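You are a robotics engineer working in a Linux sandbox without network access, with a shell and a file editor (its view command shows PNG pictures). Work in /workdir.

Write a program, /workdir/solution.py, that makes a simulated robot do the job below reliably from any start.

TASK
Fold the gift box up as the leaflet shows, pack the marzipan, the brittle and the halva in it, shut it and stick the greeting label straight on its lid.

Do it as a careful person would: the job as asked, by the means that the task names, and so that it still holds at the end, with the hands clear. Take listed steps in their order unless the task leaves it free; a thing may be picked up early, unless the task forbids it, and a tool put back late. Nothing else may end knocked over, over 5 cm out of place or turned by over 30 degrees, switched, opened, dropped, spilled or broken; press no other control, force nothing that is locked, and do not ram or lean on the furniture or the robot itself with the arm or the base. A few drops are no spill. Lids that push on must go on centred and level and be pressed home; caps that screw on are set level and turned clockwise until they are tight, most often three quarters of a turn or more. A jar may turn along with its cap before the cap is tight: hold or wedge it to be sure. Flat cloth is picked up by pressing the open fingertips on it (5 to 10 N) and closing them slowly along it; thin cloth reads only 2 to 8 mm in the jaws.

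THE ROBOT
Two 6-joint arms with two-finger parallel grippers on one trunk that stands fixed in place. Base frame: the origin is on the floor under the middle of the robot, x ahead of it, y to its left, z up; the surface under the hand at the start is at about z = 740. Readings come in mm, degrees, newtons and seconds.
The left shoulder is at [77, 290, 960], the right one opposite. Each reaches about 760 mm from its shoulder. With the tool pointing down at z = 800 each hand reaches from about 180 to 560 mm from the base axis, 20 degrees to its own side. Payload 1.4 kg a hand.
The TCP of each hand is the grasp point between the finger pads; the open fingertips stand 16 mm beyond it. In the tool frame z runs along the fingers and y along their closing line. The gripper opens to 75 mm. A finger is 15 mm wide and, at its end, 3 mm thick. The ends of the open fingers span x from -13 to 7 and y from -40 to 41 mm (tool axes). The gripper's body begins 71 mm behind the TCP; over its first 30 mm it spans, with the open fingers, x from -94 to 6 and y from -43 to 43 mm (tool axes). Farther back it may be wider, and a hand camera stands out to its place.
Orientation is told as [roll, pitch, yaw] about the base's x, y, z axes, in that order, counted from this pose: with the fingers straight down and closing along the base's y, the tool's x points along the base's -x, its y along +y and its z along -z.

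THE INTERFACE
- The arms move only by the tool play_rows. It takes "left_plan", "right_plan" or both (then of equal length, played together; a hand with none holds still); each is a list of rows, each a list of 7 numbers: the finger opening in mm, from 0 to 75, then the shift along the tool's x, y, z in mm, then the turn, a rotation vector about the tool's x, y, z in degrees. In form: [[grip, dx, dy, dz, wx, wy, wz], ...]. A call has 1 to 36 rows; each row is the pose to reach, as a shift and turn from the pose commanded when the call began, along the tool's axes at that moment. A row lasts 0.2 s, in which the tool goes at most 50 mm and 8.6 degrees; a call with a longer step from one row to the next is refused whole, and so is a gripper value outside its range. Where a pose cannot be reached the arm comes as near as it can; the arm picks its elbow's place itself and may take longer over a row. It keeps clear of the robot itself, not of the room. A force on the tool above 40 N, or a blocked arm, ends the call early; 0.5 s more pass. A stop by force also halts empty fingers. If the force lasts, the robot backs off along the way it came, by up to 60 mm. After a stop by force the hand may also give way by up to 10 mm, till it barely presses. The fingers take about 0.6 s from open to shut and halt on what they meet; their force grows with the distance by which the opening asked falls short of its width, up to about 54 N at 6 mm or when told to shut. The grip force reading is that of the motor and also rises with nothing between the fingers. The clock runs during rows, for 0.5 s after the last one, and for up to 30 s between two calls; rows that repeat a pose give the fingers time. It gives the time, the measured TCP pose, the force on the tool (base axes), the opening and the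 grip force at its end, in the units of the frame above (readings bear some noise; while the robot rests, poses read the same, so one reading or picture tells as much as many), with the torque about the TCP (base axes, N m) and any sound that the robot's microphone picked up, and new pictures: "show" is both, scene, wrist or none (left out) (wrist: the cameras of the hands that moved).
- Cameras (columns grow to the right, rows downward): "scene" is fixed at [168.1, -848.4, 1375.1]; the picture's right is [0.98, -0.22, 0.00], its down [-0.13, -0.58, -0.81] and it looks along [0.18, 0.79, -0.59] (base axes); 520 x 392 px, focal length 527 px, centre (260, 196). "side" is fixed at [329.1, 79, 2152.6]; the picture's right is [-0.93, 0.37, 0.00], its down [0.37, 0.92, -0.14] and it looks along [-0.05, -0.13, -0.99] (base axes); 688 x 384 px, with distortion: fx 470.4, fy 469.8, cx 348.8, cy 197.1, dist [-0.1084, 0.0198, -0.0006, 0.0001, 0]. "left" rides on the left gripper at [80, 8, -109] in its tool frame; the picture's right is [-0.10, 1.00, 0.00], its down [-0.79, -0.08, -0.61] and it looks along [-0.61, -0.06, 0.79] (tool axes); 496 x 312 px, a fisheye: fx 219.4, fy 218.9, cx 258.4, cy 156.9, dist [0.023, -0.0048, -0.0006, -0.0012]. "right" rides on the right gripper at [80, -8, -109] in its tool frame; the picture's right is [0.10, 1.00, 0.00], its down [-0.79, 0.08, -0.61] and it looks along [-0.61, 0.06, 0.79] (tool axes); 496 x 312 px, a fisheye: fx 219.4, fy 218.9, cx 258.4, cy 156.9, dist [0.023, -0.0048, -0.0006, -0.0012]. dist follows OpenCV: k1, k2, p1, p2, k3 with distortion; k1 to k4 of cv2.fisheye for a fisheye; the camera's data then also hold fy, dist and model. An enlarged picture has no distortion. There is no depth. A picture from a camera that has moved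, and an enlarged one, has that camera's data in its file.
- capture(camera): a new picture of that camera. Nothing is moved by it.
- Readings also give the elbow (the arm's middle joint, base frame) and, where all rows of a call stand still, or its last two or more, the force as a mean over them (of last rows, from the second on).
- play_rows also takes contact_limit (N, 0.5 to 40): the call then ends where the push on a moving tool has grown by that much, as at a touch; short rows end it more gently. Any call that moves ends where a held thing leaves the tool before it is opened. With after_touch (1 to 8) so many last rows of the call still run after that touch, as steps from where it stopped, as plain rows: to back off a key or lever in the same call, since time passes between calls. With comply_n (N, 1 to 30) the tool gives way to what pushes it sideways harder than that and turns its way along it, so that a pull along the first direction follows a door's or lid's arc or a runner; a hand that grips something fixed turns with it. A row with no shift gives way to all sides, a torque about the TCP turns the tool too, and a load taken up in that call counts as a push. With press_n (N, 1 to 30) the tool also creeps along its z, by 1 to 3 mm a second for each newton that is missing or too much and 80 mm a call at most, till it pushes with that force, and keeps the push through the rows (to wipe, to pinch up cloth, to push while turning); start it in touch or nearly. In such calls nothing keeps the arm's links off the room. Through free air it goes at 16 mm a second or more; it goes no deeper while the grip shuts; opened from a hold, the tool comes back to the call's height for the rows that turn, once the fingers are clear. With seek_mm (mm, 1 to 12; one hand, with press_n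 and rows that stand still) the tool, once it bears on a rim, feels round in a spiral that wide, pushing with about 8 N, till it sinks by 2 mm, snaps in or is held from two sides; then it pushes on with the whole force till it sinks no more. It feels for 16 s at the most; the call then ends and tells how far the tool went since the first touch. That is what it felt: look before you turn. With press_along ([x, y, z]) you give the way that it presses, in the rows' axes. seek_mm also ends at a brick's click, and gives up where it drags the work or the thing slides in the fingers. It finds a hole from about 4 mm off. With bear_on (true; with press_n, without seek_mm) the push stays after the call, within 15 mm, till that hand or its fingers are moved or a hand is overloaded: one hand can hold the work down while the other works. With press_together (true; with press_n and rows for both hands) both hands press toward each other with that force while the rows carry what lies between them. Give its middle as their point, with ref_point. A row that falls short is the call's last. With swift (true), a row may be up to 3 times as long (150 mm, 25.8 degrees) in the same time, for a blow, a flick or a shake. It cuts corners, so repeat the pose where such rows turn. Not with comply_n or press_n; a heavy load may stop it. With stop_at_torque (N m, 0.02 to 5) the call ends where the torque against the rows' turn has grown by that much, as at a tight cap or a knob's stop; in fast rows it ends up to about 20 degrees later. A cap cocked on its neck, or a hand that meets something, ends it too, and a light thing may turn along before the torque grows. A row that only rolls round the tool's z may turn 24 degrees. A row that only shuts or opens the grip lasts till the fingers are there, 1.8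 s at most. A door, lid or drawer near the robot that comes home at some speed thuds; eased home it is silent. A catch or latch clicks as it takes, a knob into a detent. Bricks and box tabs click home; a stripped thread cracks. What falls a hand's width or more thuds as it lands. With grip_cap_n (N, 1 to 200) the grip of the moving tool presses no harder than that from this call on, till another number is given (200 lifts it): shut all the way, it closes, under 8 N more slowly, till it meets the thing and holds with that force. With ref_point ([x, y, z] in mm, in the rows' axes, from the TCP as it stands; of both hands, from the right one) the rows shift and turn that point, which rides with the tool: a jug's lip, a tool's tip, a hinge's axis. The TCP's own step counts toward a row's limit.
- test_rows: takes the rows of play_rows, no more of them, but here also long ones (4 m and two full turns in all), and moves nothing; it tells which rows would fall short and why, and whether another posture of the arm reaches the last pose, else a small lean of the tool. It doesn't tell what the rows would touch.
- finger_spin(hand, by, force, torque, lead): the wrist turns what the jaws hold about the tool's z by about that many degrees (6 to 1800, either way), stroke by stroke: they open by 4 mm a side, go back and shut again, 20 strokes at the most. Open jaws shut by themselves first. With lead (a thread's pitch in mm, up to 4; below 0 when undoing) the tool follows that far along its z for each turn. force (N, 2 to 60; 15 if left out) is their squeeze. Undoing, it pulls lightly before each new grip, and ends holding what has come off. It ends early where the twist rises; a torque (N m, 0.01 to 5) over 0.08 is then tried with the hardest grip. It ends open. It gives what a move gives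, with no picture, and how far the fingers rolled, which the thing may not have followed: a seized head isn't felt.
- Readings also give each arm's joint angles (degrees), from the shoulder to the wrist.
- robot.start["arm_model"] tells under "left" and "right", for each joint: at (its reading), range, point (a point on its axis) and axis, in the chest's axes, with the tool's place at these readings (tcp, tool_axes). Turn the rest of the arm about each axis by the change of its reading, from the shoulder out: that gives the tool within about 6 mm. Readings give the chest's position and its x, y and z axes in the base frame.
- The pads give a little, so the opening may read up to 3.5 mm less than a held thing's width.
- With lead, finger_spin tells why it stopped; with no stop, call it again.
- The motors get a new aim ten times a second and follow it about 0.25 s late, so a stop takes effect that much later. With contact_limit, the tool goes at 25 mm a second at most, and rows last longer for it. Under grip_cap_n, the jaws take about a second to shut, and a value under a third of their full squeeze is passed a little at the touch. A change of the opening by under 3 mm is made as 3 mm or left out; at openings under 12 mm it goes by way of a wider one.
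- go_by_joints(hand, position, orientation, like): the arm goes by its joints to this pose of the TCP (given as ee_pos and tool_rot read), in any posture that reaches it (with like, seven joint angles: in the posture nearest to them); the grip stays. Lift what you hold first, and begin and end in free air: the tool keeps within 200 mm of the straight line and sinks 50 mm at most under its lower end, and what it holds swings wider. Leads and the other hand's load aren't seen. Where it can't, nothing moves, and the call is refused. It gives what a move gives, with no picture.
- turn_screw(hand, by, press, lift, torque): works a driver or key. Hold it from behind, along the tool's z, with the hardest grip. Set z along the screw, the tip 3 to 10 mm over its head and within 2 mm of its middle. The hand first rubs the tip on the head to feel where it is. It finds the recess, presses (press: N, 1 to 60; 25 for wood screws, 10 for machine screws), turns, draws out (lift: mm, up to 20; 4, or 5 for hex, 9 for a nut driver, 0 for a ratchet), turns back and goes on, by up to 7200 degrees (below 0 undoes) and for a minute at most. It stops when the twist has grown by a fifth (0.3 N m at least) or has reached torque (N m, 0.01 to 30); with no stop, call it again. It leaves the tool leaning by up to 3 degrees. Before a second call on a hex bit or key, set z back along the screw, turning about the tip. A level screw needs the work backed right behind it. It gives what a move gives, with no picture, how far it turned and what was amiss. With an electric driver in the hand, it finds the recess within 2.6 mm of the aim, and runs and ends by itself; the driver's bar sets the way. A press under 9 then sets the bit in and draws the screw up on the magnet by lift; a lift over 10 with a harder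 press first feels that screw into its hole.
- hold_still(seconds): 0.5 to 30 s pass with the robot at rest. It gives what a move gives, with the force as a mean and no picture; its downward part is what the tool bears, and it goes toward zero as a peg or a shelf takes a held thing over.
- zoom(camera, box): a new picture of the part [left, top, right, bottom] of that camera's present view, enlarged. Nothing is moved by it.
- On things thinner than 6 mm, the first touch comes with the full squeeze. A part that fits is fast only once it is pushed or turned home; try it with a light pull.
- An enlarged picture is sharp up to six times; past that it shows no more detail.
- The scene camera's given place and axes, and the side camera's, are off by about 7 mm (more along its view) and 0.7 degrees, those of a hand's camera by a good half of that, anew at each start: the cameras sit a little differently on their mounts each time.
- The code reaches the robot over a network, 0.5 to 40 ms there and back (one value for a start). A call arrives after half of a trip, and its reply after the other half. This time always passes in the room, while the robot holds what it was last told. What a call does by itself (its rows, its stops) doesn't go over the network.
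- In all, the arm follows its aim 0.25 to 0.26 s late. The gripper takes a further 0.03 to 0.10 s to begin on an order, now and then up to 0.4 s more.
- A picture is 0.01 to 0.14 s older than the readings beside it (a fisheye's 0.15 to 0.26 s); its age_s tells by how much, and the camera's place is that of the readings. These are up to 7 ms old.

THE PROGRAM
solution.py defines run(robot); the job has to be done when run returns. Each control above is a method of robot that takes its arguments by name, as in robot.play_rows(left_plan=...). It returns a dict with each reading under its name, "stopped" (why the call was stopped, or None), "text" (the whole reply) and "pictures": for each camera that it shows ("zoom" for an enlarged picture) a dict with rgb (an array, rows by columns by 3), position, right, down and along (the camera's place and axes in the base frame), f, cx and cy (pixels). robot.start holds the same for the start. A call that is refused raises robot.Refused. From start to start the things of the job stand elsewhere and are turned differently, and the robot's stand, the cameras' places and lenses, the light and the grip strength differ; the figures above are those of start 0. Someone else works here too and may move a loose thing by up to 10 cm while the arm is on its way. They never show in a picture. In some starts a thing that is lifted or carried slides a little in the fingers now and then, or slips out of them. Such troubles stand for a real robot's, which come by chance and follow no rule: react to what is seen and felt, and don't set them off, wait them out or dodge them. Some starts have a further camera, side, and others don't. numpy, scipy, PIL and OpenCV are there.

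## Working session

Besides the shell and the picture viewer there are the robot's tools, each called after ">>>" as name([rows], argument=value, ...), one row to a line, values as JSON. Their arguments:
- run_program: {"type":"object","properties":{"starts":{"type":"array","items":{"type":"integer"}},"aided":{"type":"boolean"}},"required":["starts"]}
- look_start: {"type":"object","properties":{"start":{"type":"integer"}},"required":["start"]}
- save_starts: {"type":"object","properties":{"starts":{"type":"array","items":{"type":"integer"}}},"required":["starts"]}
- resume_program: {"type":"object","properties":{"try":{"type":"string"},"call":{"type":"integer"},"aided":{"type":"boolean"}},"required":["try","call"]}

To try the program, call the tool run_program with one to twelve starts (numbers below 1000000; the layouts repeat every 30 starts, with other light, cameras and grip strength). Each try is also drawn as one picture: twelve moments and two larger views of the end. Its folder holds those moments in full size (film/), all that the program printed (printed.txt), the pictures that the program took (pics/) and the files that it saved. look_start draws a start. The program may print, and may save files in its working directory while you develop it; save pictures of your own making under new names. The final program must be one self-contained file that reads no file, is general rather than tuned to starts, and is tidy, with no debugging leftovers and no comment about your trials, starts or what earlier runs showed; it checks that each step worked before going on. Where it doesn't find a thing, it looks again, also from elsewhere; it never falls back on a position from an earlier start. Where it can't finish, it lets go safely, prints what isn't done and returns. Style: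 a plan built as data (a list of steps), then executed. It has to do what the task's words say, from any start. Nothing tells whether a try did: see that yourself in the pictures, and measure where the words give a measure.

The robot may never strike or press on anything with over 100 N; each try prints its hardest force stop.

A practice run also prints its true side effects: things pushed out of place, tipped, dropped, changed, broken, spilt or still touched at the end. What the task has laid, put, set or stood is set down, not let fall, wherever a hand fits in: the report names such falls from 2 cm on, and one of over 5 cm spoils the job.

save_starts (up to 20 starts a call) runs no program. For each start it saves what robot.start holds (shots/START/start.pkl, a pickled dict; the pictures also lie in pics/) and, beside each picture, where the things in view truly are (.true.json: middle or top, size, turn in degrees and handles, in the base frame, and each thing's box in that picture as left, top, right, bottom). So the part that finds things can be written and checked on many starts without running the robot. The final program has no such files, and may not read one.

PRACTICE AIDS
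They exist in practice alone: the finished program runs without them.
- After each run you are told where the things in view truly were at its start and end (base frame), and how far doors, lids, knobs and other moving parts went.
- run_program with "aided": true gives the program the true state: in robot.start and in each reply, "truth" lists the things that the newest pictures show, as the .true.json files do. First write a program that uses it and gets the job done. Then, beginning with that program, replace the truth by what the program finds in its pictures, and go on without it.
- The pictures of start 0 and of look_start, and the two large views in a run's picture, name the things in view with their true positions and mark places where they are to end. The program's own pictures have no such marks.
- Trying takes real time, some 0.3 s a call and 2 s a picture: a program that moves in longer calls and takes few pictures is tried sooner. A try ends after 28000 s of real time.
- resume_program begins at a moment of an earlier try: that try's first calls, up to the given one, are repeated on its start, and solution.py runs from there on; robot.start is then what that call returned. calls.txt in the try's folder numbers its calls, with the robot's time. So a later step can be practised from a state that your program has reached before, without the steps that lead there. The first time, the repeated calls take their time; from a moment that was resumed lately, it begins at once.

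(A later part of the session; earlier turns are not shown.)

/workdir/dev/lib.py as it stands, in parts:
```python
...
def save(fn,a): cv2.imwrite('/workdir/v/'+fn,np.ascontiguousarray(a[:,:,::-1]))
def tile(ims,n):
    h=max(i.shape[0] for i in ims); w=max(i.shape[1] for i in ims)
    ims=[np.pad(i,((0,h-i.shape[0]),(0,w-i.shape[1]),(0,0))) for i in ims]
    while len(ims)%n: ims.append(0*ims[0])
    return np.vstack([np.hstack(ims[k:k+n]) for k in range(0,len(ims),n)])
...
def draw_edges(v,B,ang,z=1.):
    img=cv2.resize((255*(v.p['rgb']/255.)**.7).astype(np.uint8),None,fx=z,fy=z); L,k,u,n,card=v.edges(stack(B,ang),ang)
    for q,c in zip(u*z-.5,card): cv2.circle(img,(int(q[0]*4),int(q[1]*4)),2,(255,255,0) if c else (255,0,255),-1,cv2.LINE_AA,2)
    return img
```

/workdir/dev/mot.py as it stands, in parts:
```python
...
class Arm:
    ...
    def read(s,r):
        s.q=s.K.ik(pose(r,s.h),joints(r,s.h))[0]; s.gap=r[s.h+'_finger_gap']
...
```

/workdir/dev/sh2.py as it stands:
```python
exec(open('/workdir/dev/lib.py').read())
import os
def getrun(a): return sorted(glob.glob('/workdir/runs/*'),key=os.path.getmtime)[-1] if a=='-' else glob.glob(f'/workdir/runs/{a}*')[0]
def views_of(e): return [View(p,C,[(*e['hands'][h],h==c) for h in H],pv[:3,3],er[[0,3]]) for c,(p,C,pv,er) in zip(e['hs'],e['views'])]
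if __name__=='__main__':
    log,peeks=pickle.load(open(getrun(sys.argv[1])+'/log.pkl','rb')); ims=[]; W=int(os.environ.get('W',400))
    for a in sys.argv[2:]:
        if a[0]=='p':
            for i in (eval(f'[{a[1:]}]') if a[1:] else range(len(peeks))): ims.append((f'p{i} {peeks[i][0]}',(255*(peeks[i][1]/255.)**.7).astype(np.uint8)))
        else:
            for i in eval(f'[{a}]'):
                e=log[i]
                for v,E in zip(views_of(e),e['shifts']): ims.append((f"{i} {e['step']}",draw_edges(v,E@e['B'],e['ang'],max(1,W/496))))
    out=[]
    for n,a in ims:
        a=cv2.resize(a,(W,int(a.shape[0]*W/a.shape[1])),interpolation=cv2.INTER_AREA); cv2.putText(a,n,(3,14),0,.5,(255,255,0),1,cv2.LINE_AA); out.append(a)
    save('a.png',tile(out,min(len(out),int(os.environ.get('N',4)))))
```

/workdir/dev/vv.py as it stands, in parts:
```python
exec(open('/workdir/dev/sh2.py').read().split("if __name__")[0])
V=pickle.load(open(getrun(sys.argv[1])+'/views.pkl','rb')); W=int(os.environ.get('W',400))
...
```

>>> run_program(starts=[7,0,12,26], aided=true)

```text
start 7: the program ran to its end; ended at 175 s after 94 calls; force stops 1, the hardest at 40 N; side effects: eid box is still touched; picture: runs/089_start7/film.png
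truly, at the start (base frame, mm): gift box middle [317.0, -31.0, 741.0], turned -97.0 degrees; marzipan middle [570.0, 432.0, 757.0], turned 165.0 degrees; gift box inside top [321.0, -31.0, 743.0], turned -97.0 degrees; brittle middle [555.0, 351.0, 756.0], turned 169.0 degrees; halva middle [539.0, 271.0, 757.0], turned 173.0 degrees; greeting label middle [469.0, -362.0, 815.0], turned -106.0 degrees; gift box front wall middle [225.0, -19.0, 741.0], turned to 0.0 degrees (shut 90.0, open 0.0); gift box right front ear middle [211.0, -140.0, 741.0], turned to -0.0 degrees (shut 90.0, open 0.0); gift box right outer wall middle [301.0, -160.0, 741.0], turned to 0.0 degrees (shut 90.0, open 0.0); gift box right wall top middle [296.0, -194.0, 741.0], turned to 0.0 degrees (shut 90.0, open 0.0); gift box back wall middle [410.0, -43.0, 741.0], turned to -0.0 degrees (shut 90.0, open 0.0); gift box right back ear middle [393.0, -164.0, 741.0], turned to 0.0 degrees (shut 90.0, open 0.0); gift box left front ear middle [242.0, 102.0, 741.0], turned to -0.0 degrees (shut 90.0, open 0.0); gift box right inner wall middle [292.0, -228.0, 741.0], turned to 0.0 degrees (shut 90.0, open 0.0); gift box left outer wall middle [334.0, 98.0, 741.0], turned to 0.0 degrees (shut 90.0, open 0.0); gift box left wall top middle [339.0, 133.0, 741.0], turned to 0.0 degrees (shut 90.0, open 0.0)
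truly, at the end (base frame, mm): gift box middle [394.0, -20.0, 741.0], turned -87.0 degrees; marzipan middle [570.0, 432.0, 757.0], turned 165.0 degrees; gift box inside top [398.0, -19.0, 743.0], turned -87.0 degrees; brittle middle [555.0, 351.0, 756.0], turned 169.0 degrees; halva middle [539.0, 271.0, 757.0], turned 173.0 degrees; greeting label middle [469.0, -362.0, 815.0], turned -106.0 degrees; gift box back wall middle [463.0, -16.0, 772.0], turned to 77.1 degrees (shut 90.0, open 0.0); gift box front wall middle [305.0, -25.0, 754.0], turned to 24.2 degrees (shut 90.0, open 0.0); gift box right front ear middle [313.0, -147.0, 754.0], turned to 0.2 degrees (shut 90.0, open 0.0); gift box left outer wall middle [387.0, 110.0, 742.0], turned to 0.3 degrees (shut 90.0, open 0.0); gift box left back ear middle [451.0, 106.0, 772.0], turned to 9.6 degrees (shut 90.0, open 0.0); gift box lid middle [483.0, -14.0, 861.0], turned to -0.2 degrees (shut 90.0, open 0.0); gift box left front ear middle [298.0, 97.0, 754.0], turned to 1.0 degrees (shut 90.0, open 0.0); gift box left wall top middle [385.0, 145.0, 742.0], turned to 0.8 degrees (shut 90.0, open 0.0); gift box right outer wall middle [402.0, -149.0, 742.0], turned to 0.4 degrees (shut 90.0, open 0.0); gift box left lid wing middle [477.0, 96.0, 862.0], turned to 0.1 degrees (shut 90.0, open 0.0)
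truly, parts that move: gift box front wall turns from 90 (shut) to 0 (open) degrees: 0 at the start, 0 to 48.2 on the way, 24.2 at the end; gift box right front ear turns from 90 (shut) to 0 (open) degrees: -0 at the start, -0 to 0.2 on the way, 0.2 at the end; gift box right outer wall turns from 90 (shut) to 0 (open) degrees: 0 at the start, 0 to 0.4 on the way, 0.4 at the end; gift box right wall top turns from 90 (shut) to 0 (open) degrees: 0 at the start, 0 to 1 on the way, 1 at the end; gift box back wall turns from 90 (shut) to 0 (open) degrees: -0 at the start, -0 to 139.5 on the way, 77.1 at the end; gift box right back ear turns from 90 (shut) to 0 (open) degrees: 0 at the start, 0 to 59.2 on the way, 2.9 at the end; gift box left front ear turns from 90 (shut) to 0 (open) degrees: -0 at the start, -0 to 4.1 on the way, 1 at the end; gift box right inner wall turns from 90 (shut) to 0 (open) degrees: 0 at the start, 0 to 1.2 on the way, 1.1 at the end
TROUBLE 8crease_front 91 stopped in row 7 (right hand): the force on the tool passed its limit at 40 N (the readings are from after the stop); the commanded pose is now the measured one

start 0: the program ran to its end; ended at 39 s after 33 calls; force stops 0; side effects: none; picture: runs/089_start0/film.png
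truly, at the start (base frame, mm): gift box middle [288.0, -128.0, 741.0], turned -97.0 degrees; marzipan middle [240.0, 225.0, 757.0], turned -91.0 degrees; gift box inside top [292.0, -128.0, 743.0], turned -97.0 degrees; brittle middle [322.0, 230.0, 756.0], turned -87.0 degrees; halva middle [404.0, 234.0, 757.0], turned -83.0 degrees; greeting label middle [409.0, -408.0, 815.0], turned -119.0 degrees; gift box left inner wall middle [312.0, 70.0, 741.0], turned to 0.0 degrees (shut 90.0, open 0.0); gift box back wall middle [381.0, -139.0, 741.0], turned to -0.0 degrees (shut 90.0, open 0.0); sweets board middle [322.0, 230.0, 744.0], turned -87.0 degrees; gift box left wall top middle [308.0, 36.0, 741.0], turned to 0.0 degrees (shut 90.0, open 0.0); gift box front wall middle [196.0, -117.0, 741.0], turned to 0.0 degrees (shut 90.0, open 0.0); gift box left outer wall middle [304.0, 1.0, 741.0], turned to 0.0 degrees (shut 90.0, open 0.0); gift box left back ear middle [394.0, -17.0, 741.0], turned to 0.0 degrees (shut 90.0, open 0.0); gift box right outer wall middle [273.0, -257.0, 741.0], turned to 0.0 degrees (shut 90.0, open 0.0); gift box right back ear middle [365.0, -260.0, 741.0], turned to 0.0 degrees (shut 90.0, open 0.0); gift box left front ear middle [212.0, 5.0, 741.0], turned to -0.0 degrees (shut 90.0, open 0.0)
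truly, at the end (base frame, mm): gift box middle [288.0, -128.0, 741.0], turned -97.0 degrees; marzipan middle [240.0, 225.0, 757.0], turned -91.0 degrees; gift box inside top [292.0, -128.0, 743.0], turned -97.0 degrees; brittle middle [322.0, 230.0, 756.0], turned -87.0 degrees; halva middle [404.0, 234.0, 757.0], turned -83.0 degrees; greeting label middle [409.0, -408.0, 815.0], turned -119.0 degrees; gift box left outer wall middle [304.0, 1.0, 741.0], turned to 0.0 degrees (shut 90.0, open 0.0); gift box right outer wall middle [273.0, -257.0, 741.0], turned to 0.0 degrees (shut 90.0, open 0.0); gift box left wall top middle [308.0, 36.0, 741.0], turned to 0.0 degrees (shut 90.0, open 0.0); gift box right wall top middle [269.0, -292.0, 741.0], turned to 0.0 degrees (shut 90.0, open 0.0); gift box left front ear middle [212.0, 5.0, 741.0], turned to -0.0 degrees (shut 90.0, open 0.0); gift box right front ear middle [183.0, -238.0, 741.0], turned to -0.0 degrees (shut 90.0, open 0.0); gift box left inner wall middle [312.0, 70.0, 741.0], turned to 0.0 degrees (shut 90.0, open 0.0); gift box right inner wall middle [264.0, -326.0, 741.0], turned to 0.0 degrees (shut 90.0, open 0.0); gift box left back ear middle [394.0, -17.0, 741.0], turned to 0.0 degrees (shut 90.0, open 0.0); gift box right back ear middle [365.0, -260.0, 741.0], turned to 0.0 degrees (shut 90.0, open 0.0)
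truly, parts that move: gift box left inner wall turns from 90 (shut) to 0 (open) degrees: 0 at the start, 0 to 0 on the way, 0 at the end; gift box back wall turns from 90 (shut) to 0 (open) degrees: -0 at the start, -0 to -0 on the way, -0 at the end; gift box left wall top turns from 90 (shut) to 0 (open) degrees: 0 at the start, 0 to 0 on the way, 0 at the end; gift box front wall turns from 90 (shut) to 0 (open) degrees: 0 at the start, 0 to 0 on the way, 0 at the end; gift box left outer wall turns from 90 (shut) to 0 (open) degrees: 0 at the start, 0 to 0 on the way, 0 at the end; gift box left back ear turns from 90 (shut) to 0 (open) degrees: 0 at the start, 0 to 0 on the way, 0 at the end; gift box right outer wall turns from 90 (shut) to 0 (open) degrees: 0 at the start, 0 to 0 on the way, 0 at the end; gift box right back ear turns from 90 (shut) to 0 (open) degrees: 0 at the start, 0 to 0 on the way, 0 at the end
TROUBLE 3drag_blank 30 the arm falls short

start 12: the program ran to its end; ended at 117 s after 75 calls; force stops 0; side effects: none; picture: runs/089_start12/film.png
truly, at the start (base frame, mm): gift box middle [462.0, -98.0, 741.0], turned -119.0 degrees; marzipan middle [439.0, 326.0, 757.0], turned -134.0 degrees; gift box inside top [466.0, -100.0, 743.0], turned -119.0 degrees; brittle middle [501.0, 274.0, 756.0], turned -130.0 degrees; halva middle [564.0, 221.0, 757.0], turned -126.0 degrees; greeting label middle [551.0, -481.0, 815.0], turned -109.0 degrees; gift box right front ear middle [323.0, -160.0, 741.0], turned to -0.0 degrees (shut 90.0, open 0.0); gift box front wall middle [381.0, -53.0, 741.0], turned to 0.0 degrees (shut 90.0, open 0.0); gift box right outer wall middle [399.0, -212.0, 741.0], turned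 to 0.0 degrees (shut 90.0, open 0.0); gift box right wall top middle [382.0, -242.0, 741.0], turned to 0.0 degrees (shut 90.0, open 0.0); gift box right inner wall middle [365.0, -272.0, 741.0], turned to 0.0 degrees (shut 90.0, open 0.0); gift box right back ear middle [483.0, -250.0, 741.0], turned to 0.0 degrees (shut 90.0, open 0.0); gift box left front ear middle [442.0, 53.0, 741.0], turned to -0.0 degrees (shut 90.0, open 0.0); gift box back wall middle [544.0, -144.0, 741.0], turned to -0.0 degrees (shut 90.0, open 0.0); gift box left outer wall middle [526.0, 15.0, 741.0], turned to 0.0 degrees (shut 90.0, open 0.0); gift box left wall top middle [543.0, 45.0, 741.0], turned to 0.0 degrees (shut 90.0, open 0.0)
truly, at the end (base frame, mm): gift box middle [401.0, -61.0, 742.0], turned -96.0 degrees; marzipan middle [439.0, 326.0, 757.0], turned -134.0 degrees; gift box inside top [405.0, -62.0, 743.0], turned -96.0 degrees; brittle middle [501.0, 274.0, 756.0], turned -130.0 degrees; halva middle [564.0, 221.0, 757.0], turned -126.0 degrees; greeting label middle [551.0, -481.0, 815.0], turned -109.0 degrees; gift box left back ear middle [505.0, 51.0, 742.0], turned to 0.0 degrees (shut 90.0, open 0.0); gift box right back ear middle [480.0, -193.0, 742.0], turned to -0.0 degrees (shut 90.0, open 0.0); gift box left outer wall middle [415.0, 68.0, 742.0], turned to 0.0 degrees (shut 90.0, open 0.0); gift box right outer wall middle [388.0, -191.0, 742.0], turned to -0.0 degrees (shut 90.0, open 0.0); gift box left wall top middle [419.0, 103.0, 742.0], turned to 0.0 degrees (shut 90.0, open 0.0); gift box right lid wing middle [574.0, -191.0, 742.0], turned to 0.0 degrees (shut 90.0, open 0.0); gift box left lid wing middle [597.0, 29.0, 742.0], turned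 to 0.1 degrees (shut 90.0, open 0.0); gift box right wall top middle [384.0, -225.0, 742.0], turned to -0.0 degrees (shut 90.0, open 0.0); gift box left inner wall middle [422.0, 137.0, 742.0], turned to 0.0 degrees (shut 90.0, open 0.0); gift box back wall middle [494.0, -71.0, 742.0], turned to -0.1 degrees (shut 90.0, open 0.0)
truly, parts that move: gift box right front ear turns from 90 (shut) to 0 (open) degrees: -0 at the start, -0 to -0 on the way, 0 at the end; gift box front wall turns from 90 (shut) to 0 (open) degrees: 0 at the start, 0 to 0.1 on the way, 0.1 at the end; gift box right outer wall turns from 90 (shut) to 0 (open) degrees: 0 at the start, 0 to 0 on the way, -0 at the end; gift box right wall top turns from 90 (shut) to 0 (open) degrees: 0 at the start, 0 to 0 on the way, -0 at the end; gift box right inner wall turns from 90 (shut) to 0 (open) degrees: 0 at the start, 0 to 0 on the way, 0 at the end; gift box right back ear turns from 90 (shut) to 0 (open) degrees: 0 at the start, 0 to 0.1 on the way, -0 at the end; gift box left front ear turns from 90 (shut) to 0 (open) degrees: -0 at the start, -0 to -0 on the way, 0 at the end; gift box back wall turns from 90 (shut) to 0 (open) degrees: -0 at the start, -0.1 to -0 on the way, -0.1 at the end
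TROUBLE 5raise_back 72 an ear is not in the jaws

start 26: the program ran to its end; ended at 143 s after 79 calls; force stops 0; side effects: eid box is still touched; picture: runs/089_start26/film.png
truly, at the start (base frame, mm): gift box middle [288.0, 24.0, 741.0], turned -116.0 degrees; marzipan middle [234.0, 349.0, 757.0], turned -92.0 degrees; gift box inside top [292.0, 22.0, 743.0], turned -116.0 degrees; brittle middle [316.0, 351.0, 756.0], turned -88.0 degrees; halva middle [398.0, 353.0, 757.0], turned -84.0 degrees; greeting label middle [424.0, -353.0, 815.0], turned -89.0 degrees; sweets board middle [316.0, 351.0, 744.0], turned -88.0 degrees; gift box front wall middle [205.0, 64.0, 741.0], turned to 0.0 degrees (shut 90.0, open 0.0); gift box back wall middle [372.0, -18.0, 741.0], turned to -0.0 degrees (shut 90.0, open 0.0); gift box right outer wall middle [231.0, -93.0, 741.0], turned to 0.0 degrees (shut 90.0, open 0.0); gift box left front ear middle [260.0, 174.0, 741.0], turned to -0.0 degrees (shut 90.0, open 0.0); gift box left inner wall middle [376.0, 202.0, 741.0], turned to 0.0 degrees (shut 90.0, open 0.0); gift box left wall top middle [361.0, 171.0, 741.0], turned to 0.0 degrees (shut 90.0, open 0.0); gift box right front ear middle [152.0, -46.0, 741.0], turned to -0.0 degrees (shut 90.0, open 0.0); gift box right back ear middle [316.0, -127.0, 741.0], turned to 0.0 degrees (shut 90.0, open 0.0); gift box right wall top middle [215.0, -124.0, 741.0], turned to 0.0 degrees (shut 90.0, open 0.0)
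truly, at the end (base frame, mm): gift box middle [410.0, -13.0, 741.0], turned -91.0 degrees; marzipan middle [234.0, 349.0, 757.0], turned -92.0 degrees; gift box inside top [414.0, -13.0, 743.0], turned -91.0 degrees; halva middle [398.0, 353.0, 757.0], turned -84.0 degrees; greeting label middle [424.0, -353.0, 815.0], turned -89.0 degrees; gift box back wall middle [477.0, -15.0, 773.0], turned to 79.3 degrees (shut 90.0, open 0.0); gift box front wall middle [317.0, -11.0, 742.0], turned to 1.2 degrees (shut 90.0, open 0.0); gift box right front ear middle [315.0, -134.0, 742.0], turned to 0.5 degrees (shut 90.0, open 0.0); gift box left outer wall middle [413.0, 117.0, 742.0], turned to 0.4 degrees (shut 90.0, open 0.0); gift box left back ear middle [474.0, 107.0, 772.0], turned to 12.2 degrees (shut 90.0, open 0.0); gift box lid middle [495.0, -15.0, 862.0], turned to -0.5 degrees (shut 90.0, open 0.0); gift box left wall top middle [413.0, 152.0, 742.0], turned to 1.0 degrees (shut 90.0, open 0.0); gift box right outer wall middle [407.0, -143.0, 742.0], turned to 0.4 degrees (shut 90.0, open 0.0); gift box left front ear middle [321.0, 111.0, 743.0], turned to 1.1 degrees (shut 90.0, open 0.0); gift box right back ear middle [473.0, -137.0, 771.0], turned to 3.1 degrees (shut 90.0, open 0.0); gift box left lid wing middle [498.0, 95.0, 863.0], turned to -1.2 degrees (shut 90.0, open 0.0)
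truly, parts that move: gift box front wall turns from 90 (shut) to 0 (open) degrees: 0 at the start, 0 to 1.3 on the way, 1.2 at the end; gift box back wall turns from 90 (shut) to 0 (open) degrees: -0 at the start, -0 to 139.3 on the way, 79.3 at the end; gift box right outer wall turns from 90 (shut) to 0 (open) degrees: 0 at the start, 0 to 0.8 on the way, 0.4 at the end; gift box left front ear turns from 90 (shut) to 0 (open) degrees: -0 at the start, -0 to 3.9 on the way, 1.1 at the end; gift box left inner wall turns from 90 (shut) to 0 (open) degrees: 0 at the start, 0 to 0.3 on the way, 0.3 at the end; gift box left wall top turns from 90 (shut) to 0 (open) degrees: 0 at the start, 0 to 2 on the way, 1 at the end; gift box right front ear turns from 90 (shut) to 0 (open) degrees: -0 at the start, -0 to 0.5 on the way, 0.5 at the end; gift box right back ear turns from 90 (shut) to 0 (open) degrees: 0 at the start, -0.1 to 59.8 on the way, 3.1 at the end
TROUBLE 7lift_front 76 the arm falls short
```

```bash
cd /workdir; for r in 7 0 12 26; do echo == $r; cut -c1-170 runs/089_start$r/log.txt; done
```

```text
== 7
0 find_blank @ 4 317,-31,-7,0  
1 calibrate @ 23 317,-31,-7,0  
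   found marzipan=0.39 brittle=0.00 halva=0.65 label=0.61
   found marzipan=0.86 brittle=0.00 halva=0.73 label=0.61
   found marzipan=0.86 brittle=0.00 halva=0.85 label=0.79
   found marzipan=0.86 brittle=1.00 halva=0.85 label=0.79
    marz 14,-9,-1    brit 13,-7,-1    halv 14,-7,-1    gree 4,-5,-0
2 find_things @ 34 317,-31,-7,0  
3 drag_blank @ 37 317,-31,-7,0  
  look#1 lr 507 0.97 d11,-2,-1
  look#2 lr 543 0.97 d9,-2,-1
4 prise_back_ears @ 46 318,-33,-7,0  earBL=16 earBR=17
   to 390,-10,0
5 raise_back @ 52 380,-16,1,0 BACK=86 earBL=54 earBR=59
   held 378,-16,3 BACK=84 earBR=15 e-3,3,-1 e1,2,-1
   held 358,-19,1 EARBR=32 back=140 earBL=-5 earFL=4 e-9,-1,1 e-1,0,-0
6 crease_back @ 74 385,-16,0,0 BACK=80 earBL=10
  look#6 l 267 0.80 d7,-7,-1
7 lift_front @ 90 394,-20,3,0  back=77 earBL=10 front=24
STOP stopped in row 7 (right hand): the force on the tool passed its limit at 40 N (the readings are from after the stop); the commanded pose is now the measured one
TROUBLE 8crease_front stopped in row 7 (right hand): the force on the tool passed its limit at 40 N (the readings are from after the stop); the commanded pose is now the 
== 0
0 find_blank @ 4 288,-128,-7,0  
1 calibrate @ 23 288,-128,-7,0  
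   found marzipan=0.85 brittle=0.84 halva=0.75 label=0.96
    marz 3,-3,-1    brit 2,-5,-1    halv 1,-8,-1    gree -8,-6,-0
2 find_things @ 26 288,-128,-7,0  
   drag to 282,-103,3
SHORT right row 8 (row 8: the arm would meet the robot's body; short by 14.0 mm and 8.0 degrees) [ 246.9 -222.5  784.1]
TROUBLE 3drag_blank the arm falls short
== 12
0 find_blank @ 4 462,-98,-29,0  
1 calibrate @ 23 462,-98,-29,0  
   found marzipan=0.89 brittle=0.98 halva=0.00 label=0.22
   found marzipan=0.89 brittle=0.98 halva=0.52 label=0.22
   found marzipan=0.89 brittle=1.00 halva=0.52 label=0.69
   found marzipan=0.89 brittle=1.00 halva=0.73 label=0.69
    marz 2,-1,-2    brit 2,-4,-1    halv -1,-6,-1    gree -9,-7,-1
2 find_things @ 34 462,-98,-29,0  
unreachable left [519.8 111.7 934.1] [ -0.4 -11.5 -97.3] [ 23.4  54.7  33.7  84.5  79.  -73.4] 1.3429530498185547
   drag to 399,-63,-5
unreachable left [515.   44.2 931.9] [ -4.7 -14.9 -97.7] [ 28.8  60.8  23.   84.5  74.6 -68. ] 3.427710950262788
   drag to 396,-64,-6
   drag to 393,-63,-5
3 drag_blank @ 61 405,-60,-8,0  
unreachable left [509.7  35.9 765.7] [-14.4   0.3  -9. ] [24.7 80.9 23.  69.4 76.2 17. ] 1.007643203625943
unreachable left [509.7  35.9 765.7] [-14.4   0.3  -9. ] [24.7 80.9 23.  69.4 76.2 17. ] 1.0072267649855366
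unreachable left [508.1  24.9 797.7] [-14.4   0.3  -9. ] [25.7 77.3 23.  71.2 76.2 18.6] 1.507006112152128
4 prise_back_ears @ 70 401,-61,-6,0  
   to 399,-66,-7
unreachable left [498.4  13.8 799.6] [-14.2   0.2  -7.1] [27.2 77.1 23.  72.  76.7 21.6] 1.0148880847186765
TROUBLE 5raise_back an ear is not in the jaws
== 26
0 find_blank @ 4 288,24,-26,0  
1 calibrate @ 23 288,24,-26,0  
   found marzipan=0.73 brittle=0.28 halva=0.80 label=0.88
   found marzipan=0.84 brittle=0.95 halva=0.80 label=0.88
    marz -14,1,1    brit -15,4,1    halv -15,3,1    gree -2,3,1
2 find_things @ 28 288,24,-26,0  
3 drag_blank @ 31 288,24,-26,0  
  look#1 lr 489 0.98 d-9,-4,1
  look#2 lr 532 0.97 d-9,-3,2
4 prise_back_ears @ 40 288,24,-26,0  earBL=16 earBR=16
   to 390,0,0
5 raise_back @ 46 402,-10,1,1 BACK=86 earBL=54 earBR=60
  look#3 l 456 0.96 d-13,6,1
  look#4 r 392 0.91 d-12,3,2
   held 399,-11,2 BACK=83 earBR=19 e-4,4,0 e1,2,-0
   held 390,-17,0 EARBR=34 back=139 earBL=-5 e-6,-2,4 e1,-3,-1
  look#5 lr 870 0.96 d-10,3,1
6 crease_back @ 68 410,-13,-1,0 BACK=79 earBL=12
  look#6 l 257 0.81 d-14,2,1
  look#7 r 192 0.96 d-13,4,1
SHORT right row 5 (row 5: the arm would meet the other arm; short by 13.0 mm and 3.0 degrees) [333.2 -54.  807.8]
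TROUBLE 7lift_front the arm falls short
```

```bash
cd /workdir; python3 - <<'E'
exec(open('/workdir/dev/sh2.py').read().split("if __name__")[0])
ims=[]
for r in ('089_start7','089_start12','089_start26'):
    log,peeks=pickle.load(open(getrun(r)+'/log.pkl','rb')); ims.append(cv2.resize(peeks[-1][1],(496,347))[:312])
    for e in log[-2:]:
        v=views_of(e)[-1]; ims.append(cv2.putText(draw_edges(v,e['shifts'][-1]@e['B'],e['ang']),e['step'],(3,14),0,.5,(255,255,0)))
save('a.png',tile(ims,3))
E
tail -12 runs/089_start7/calls.txt | tr '\n' ';'
```

```text
83 156.7 s play_rows;84 159.2 s play_rows;85 159.3 s capture;86 161.7 s play_rows;87 169.5 s play_rows;88 170.2 s play_rows;89 172.8 s play_rows;90 172.8 s capture;91 175.0 s play_rows;92 175.0 s zoom;93 175.0 s capture;94 175.1 s capture;
```

View /workdir/v/a.png

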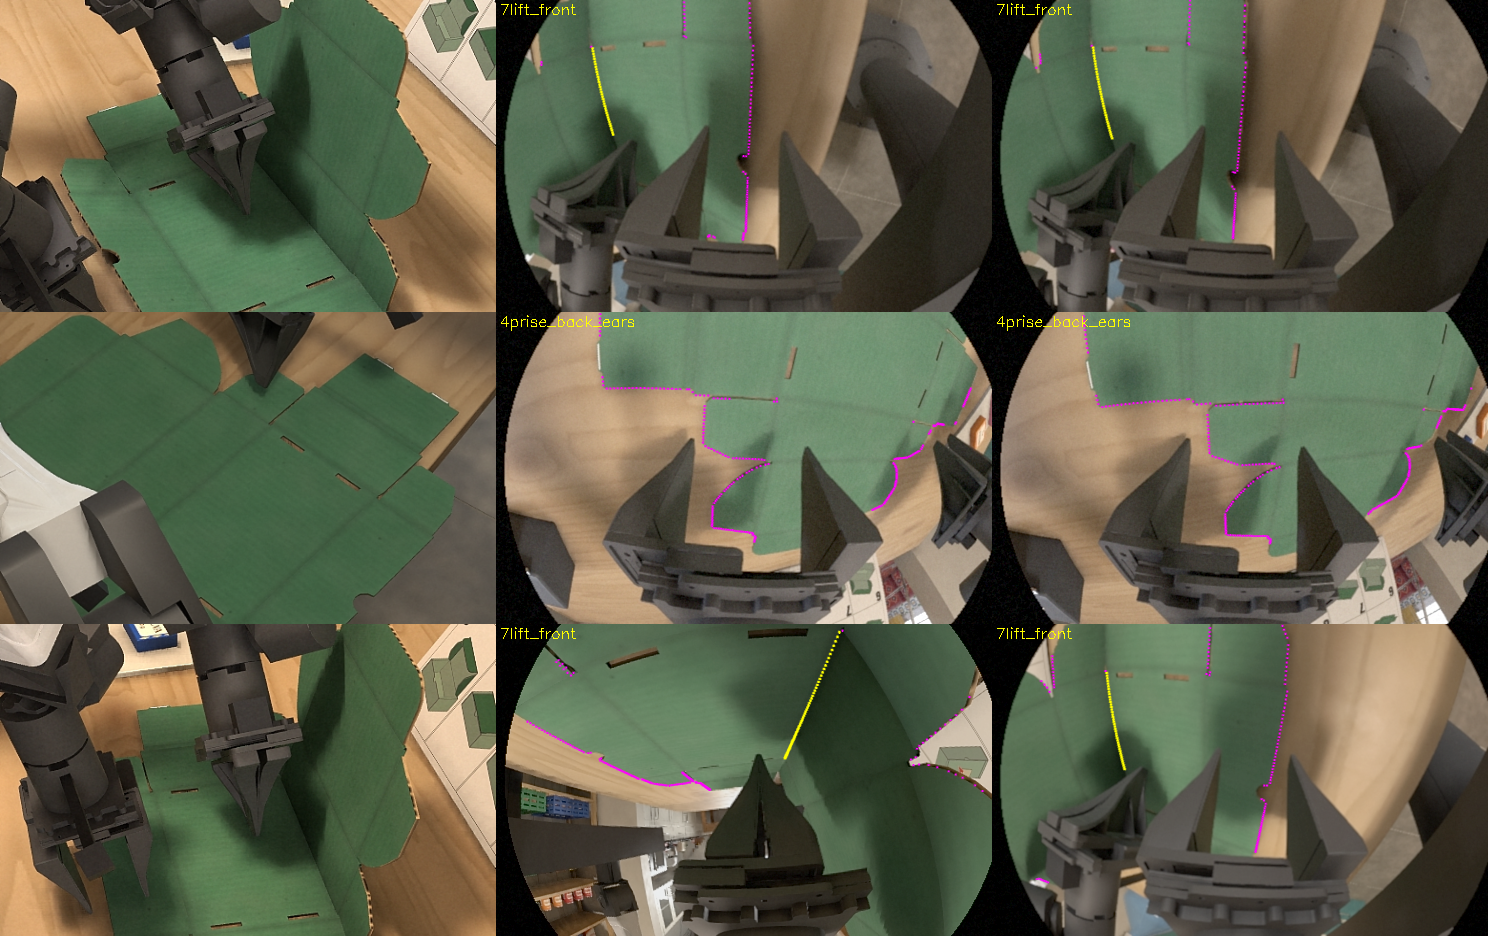

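```bash
cd /workdir; wc -l dev/*.py; cat dev/b.sh; cat dev/base.py dev/boxm.py
```

```text
    56 dev/bars.py
    36 dev/base.py
    62 dev/boxm.py
    22 dev/cal.py
    10 dev/cal2.py
    32 dev/cal3.py
    33 dev/calfit.py
   118 dev/core.py
    66 dev/dbg.py
    87 dev/drv.py
    17 dev/dry.py
    24 dev/e1.py
    27 dev/e10.py
    13 dev/e11.py
    23 dev/e12.py
    18 dev/e13.py
    22 dev/e14.py
    15 dev/e15.py
     9 dev/e16.py
    29 dev/e2.py
    19 dev/e3.py
    24 dev/e4.py
    20 dev/e5.py
    25 dev/e6.py
     6 dev/e7.py
    21 dev/e8.py
    14 dev/e9.py
    43 dev/fingerfit.py
   116 dev/fold.py
    11 dev/foot.py
    53 dev/geo.py
    25 dev/keys.py
    31 dev/kin.py
    55 dev/label.py
    11 dev/lay.py
    36 dev/lib.py
    46 dev/lid.py
   116 dev/mot.py
    59 dev/nav.py
    14 dev/off.py
    58 dev/old_vis.py
    33 dev/ops.py
     9 dev/ortho.py
    67 dev/pack.py
    39 dev/place.py
    17 dev/plan.py
    10 dev/probe.py
    17 dev/sh2.py
    17 dev/show.py
    70 dev/side.py
     8 dev/steps.py
    20 dev/tchk.py
   159 dev/trk.py
    30 dev/vis.py
     4 dev/vv.py
  2022 total
#!/bin/sh
# b.sh LAST [RUN STEP] [extra python]
cd /workdir/dev; cat base.py boxm.py vis.py kin.py mot.py trk.py bars.py core.py nav.py place.py fold.py side.py pack.py $(ls -U lid.py label.py 2>/dev/null) steps.py drv.py > ../solution.py
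R=None; [ -n "$2" ] && [ "$2" != - ] && R="('$(basename $(ls -d /workdir/runs/$2*|head -1))',$3)"
printf '%s\n' "$4" "def run(robot): drive(robot,STEPS[:$1+1],$R)" >> ../solution.py; python3 -m py_compile ../solution.py
import numpy as np, cv2, re, time, pickle, json
from scipy.spatial.transform import Rotation as Rot
R0=np.diag([-1.,1.,-1.])
def rpy2R(r): return Rot.from_euler('xyz',r,degrees=True).as_matrix()@R0
def R2rpy(R): return Rot.from_matrix(R@R0.T).as_euler('xyz',degrees=True)
def rv(v): return Rot.from_rotvec(np.asarray(v,float),degrees=True).as_matrix()
def logR(R): return Rot.from_matrix(R).as_rotvec(degrees=True)
def T_(R,p):
    T=np.eye(4); T[:3,:3]=R; T[:3,3]=p; return T
def inv(T): return T_(T[:3,:3].T,-T[:3,:3].T@T[:3,3])
def Rx(a): return rv([a,0,0])
def Ry(a): return rv([0,a,0])
def Rz(a): return rv([0,0,a])
def interp(A,B,s):
    return T_(A[:3,:3]@rv(s*logR(A[:3,:3].T@B[:3,:3])),A[:3,3]*(1-s)+B[:3,3]*s)
def pose(r,h): return T_(rpy2R(r[h+'_tool_rot']),r[h+'_ee_pos'])
def camT(p): return T_(np.stack([p['right'],p['down'],p['along']],1),p['position'])
def project(p,P,T=None):
    if T is None: T=camT(p)
    Q=(np.asarray(P,float)-T[:3,3])@T[:3,:3]
    f=p['f']; fy=p.get('fy',f)
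    if p.get('model')=='fisheye':
        r=np.hypot(Q[...,0],Q[...,1])+1e-9; th=np.arctan2(r,Q[...,2]); k=p['dist']
        d=th*(1+k[0]*th**2+k[1]*th**4+k[2]*th**6+k[3]*th**8)/r
        x,y=Q[...,0]*d,Q[...,1]*d
    else:
        x,y=Q[...,0]/Q[...,2],Q[...,1]/Q[...,2]
        if 'dist' in p:
            k=p['dist']; r2=x*x+y*y; d=1+k[0]*r2+k[1]*r2**2+k[4]*r2**3
            x,y=x*d+2*k[2]*x*y+k[3]*(r2+2*x*x),y*d+k[2]*(r2+2*y*y)+2*k[3]*x*y
    return np.stack([f*x+p['cx'],fy*y+p['cy']],-1)
def loadpic(fn):
    p=json.load(open(fn.replace('.png','.json')))
    p={k:(np.array(v) if isinstance(v,list) else v) for k,v in p.items()}
    p['rgb']=cv2.imread(fn)[:,:,::-1].copy(); return p
np.set_printoptions(precision=1,suppress=True,linewidth=200)
# ---- the blank, flat, in the box frame: x to the lid, y to the left, z up from the card's middle plane
HALF_T=1.4
XW,XL,XT=61.6,124.6,244.3
YW,YTOP,YIN,YEAR,YWING=98.35,161.3,168.0,95.0,87.1
def mir(pts,sx=1,sy=1):
    p=np.array(pts,float)*[sx,sy]
    return p if sx*sy>0 else p[::-1]
def sym(pts):
    p=np.array(pts,float); return np.vstack([p,(p*[1,-1])[::-1]])
EAR=[(64.5,95),(121.7,95),(119.4,127),(105.8,151.8),(68.5,151.8),(64.5,148)]
WING=[(126.5,87.1),(237.2,87.1),(218.3,140.6),(178.3,140.6),(161.3,131.4),(146.3,119.7),(138.3,111.8),(132,103),(128,95)]
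PANELS={}
def add(name,parent,piv,axis,poly):
    poly=np.array(poly,float)
    if np.sum(poly[:,0]*np.roll(poly[:,1],-1)-poly[:,1]*np.roll(poly[:,0],-1))<0: poly=poly[::-1]
    PANELS[name]=dict(parent=parent,piv=np.r_[piv,0.],axis=np.r_[axis,0.],poly=poly)
add('base',None,(0,0),(1,0),sym([(-XW,YW),(XW,YW)]))
add('front','base',(-XW,0),(0,1),sym([(-XW,YEAR),(-124,YEAR),(-124,10),(-117,7),(-114,2)]))
add('back','base',(XW,0),(0,-1),sym([(XW,YEAR),(XL,YEAR)]))
add('lid','back',(XL,0),(0,-1),sym([(XL,YWING),(XT,YWING)]))
add('tuck','lid',(XT,0),(0,-1),sym([(XT,82.5),(283,82.3),(291.5,78.6),(297.2,71.4),(300.6,62)]))
for s,n in ((1,'L'),(-1,'R')):
    add('outer'+n,'base',(0,s*YW),(s,0),mir([(-62.5,YW),(62.5,YW),(62.5,YTOP),(-62.5,YTOP)],1,s))
    add('top'+n,'outer'+n,(0,s*YTOP),(s,0),mir([(-58,YTOP),(58,YTOP),(58,YIN),(-58,YIN)],1,s))
    add('inner'+n,'top'+n,(0,s*YIN),(s,0),mir([(-58,YIN),(58,YIN),(55.3,228.3),(-55.3,228.3)],1,s))
    add('earF'+n,'front',(0,s*YEAR),(s,0),mir(EAR,-1,s))
    add('earB'+n,'back',(0,s*YEAR),(s,0),mir(EAR,1,s))
    add('wing'+n,'lid',(0,s*YWING),(s,0),mir(WING,1,s))
def frames(ang):
    F={}
    for n,p in PANELS.items():
        if p['parent'] is None: F[n]=np.eye(4); continue
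        R=rv(p['axis']*ang.get(n,0.))
        F[n]=F[p['parent']]@T_(R,p['piv']-R@p['piv'])
    return F
def tf(T,P): return np.asarray(P,float)@T[:3,:3].T+T[:3,3]
def flat_outline(step=4.):
    pts,nrm=[],[]
    polys=[p['poly'].astype(np.float32) for p in PANELS.values()]
    for poly in polys:
        for a,b in zip(poly,np.roll(poly,-1,0)):
            L=np.linalg.norm(b-a)
            if L<6: continue
            d=(b-a)/L; n=np.array([d[1],-d[0]])
            for s in np.linspace(2.5,L-2.5,max(1,int(L/step))):
                q=a+d*s
                if abs(q[1])>227 and 19<abs(q[0])<45: continue
                if all(cv2.pointPolygonTest(o,tuple(float(v) for v in q+n*k),False)<0 for o in polys for k in (1,7)):
                    pts.append(q); nrm.append(n)
    z=np.zeros((len(pts),1))
    return np.hstack([pts,z]),np.hstack([nrm,z])
def sample(img,u):
    u=(u-.5).astype(np.float32)
    return cv2.remap(img,u[...,0],u[...,1],cv2.INTER_LINEAR,borderMode=cv2.BORDER_CONSTANT,borderValue=np.nan)
def delta(x): return T_(rv(x[3:6]),x[:3])
def draw_box(img,p,B,ang,C=None,scale=1,col=(255,0,255)):
    F=frames(ang)
    for n,q in PANELS.items():
        poly=q['poly']; pts=np.vstack([np.linspace(a,b,6) for a,b in zip(poly,np.roll(poly,-1,0))])
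        u=project(p,tf(B@F[n],np.c_[pts,np.full(len(pts),HALF_T)]),C)*scale-.5
        cv2.polylines(img,[(u*16).astype(np.int32)],True,col,1,cv2.LINE_AA,4)
    return img
```

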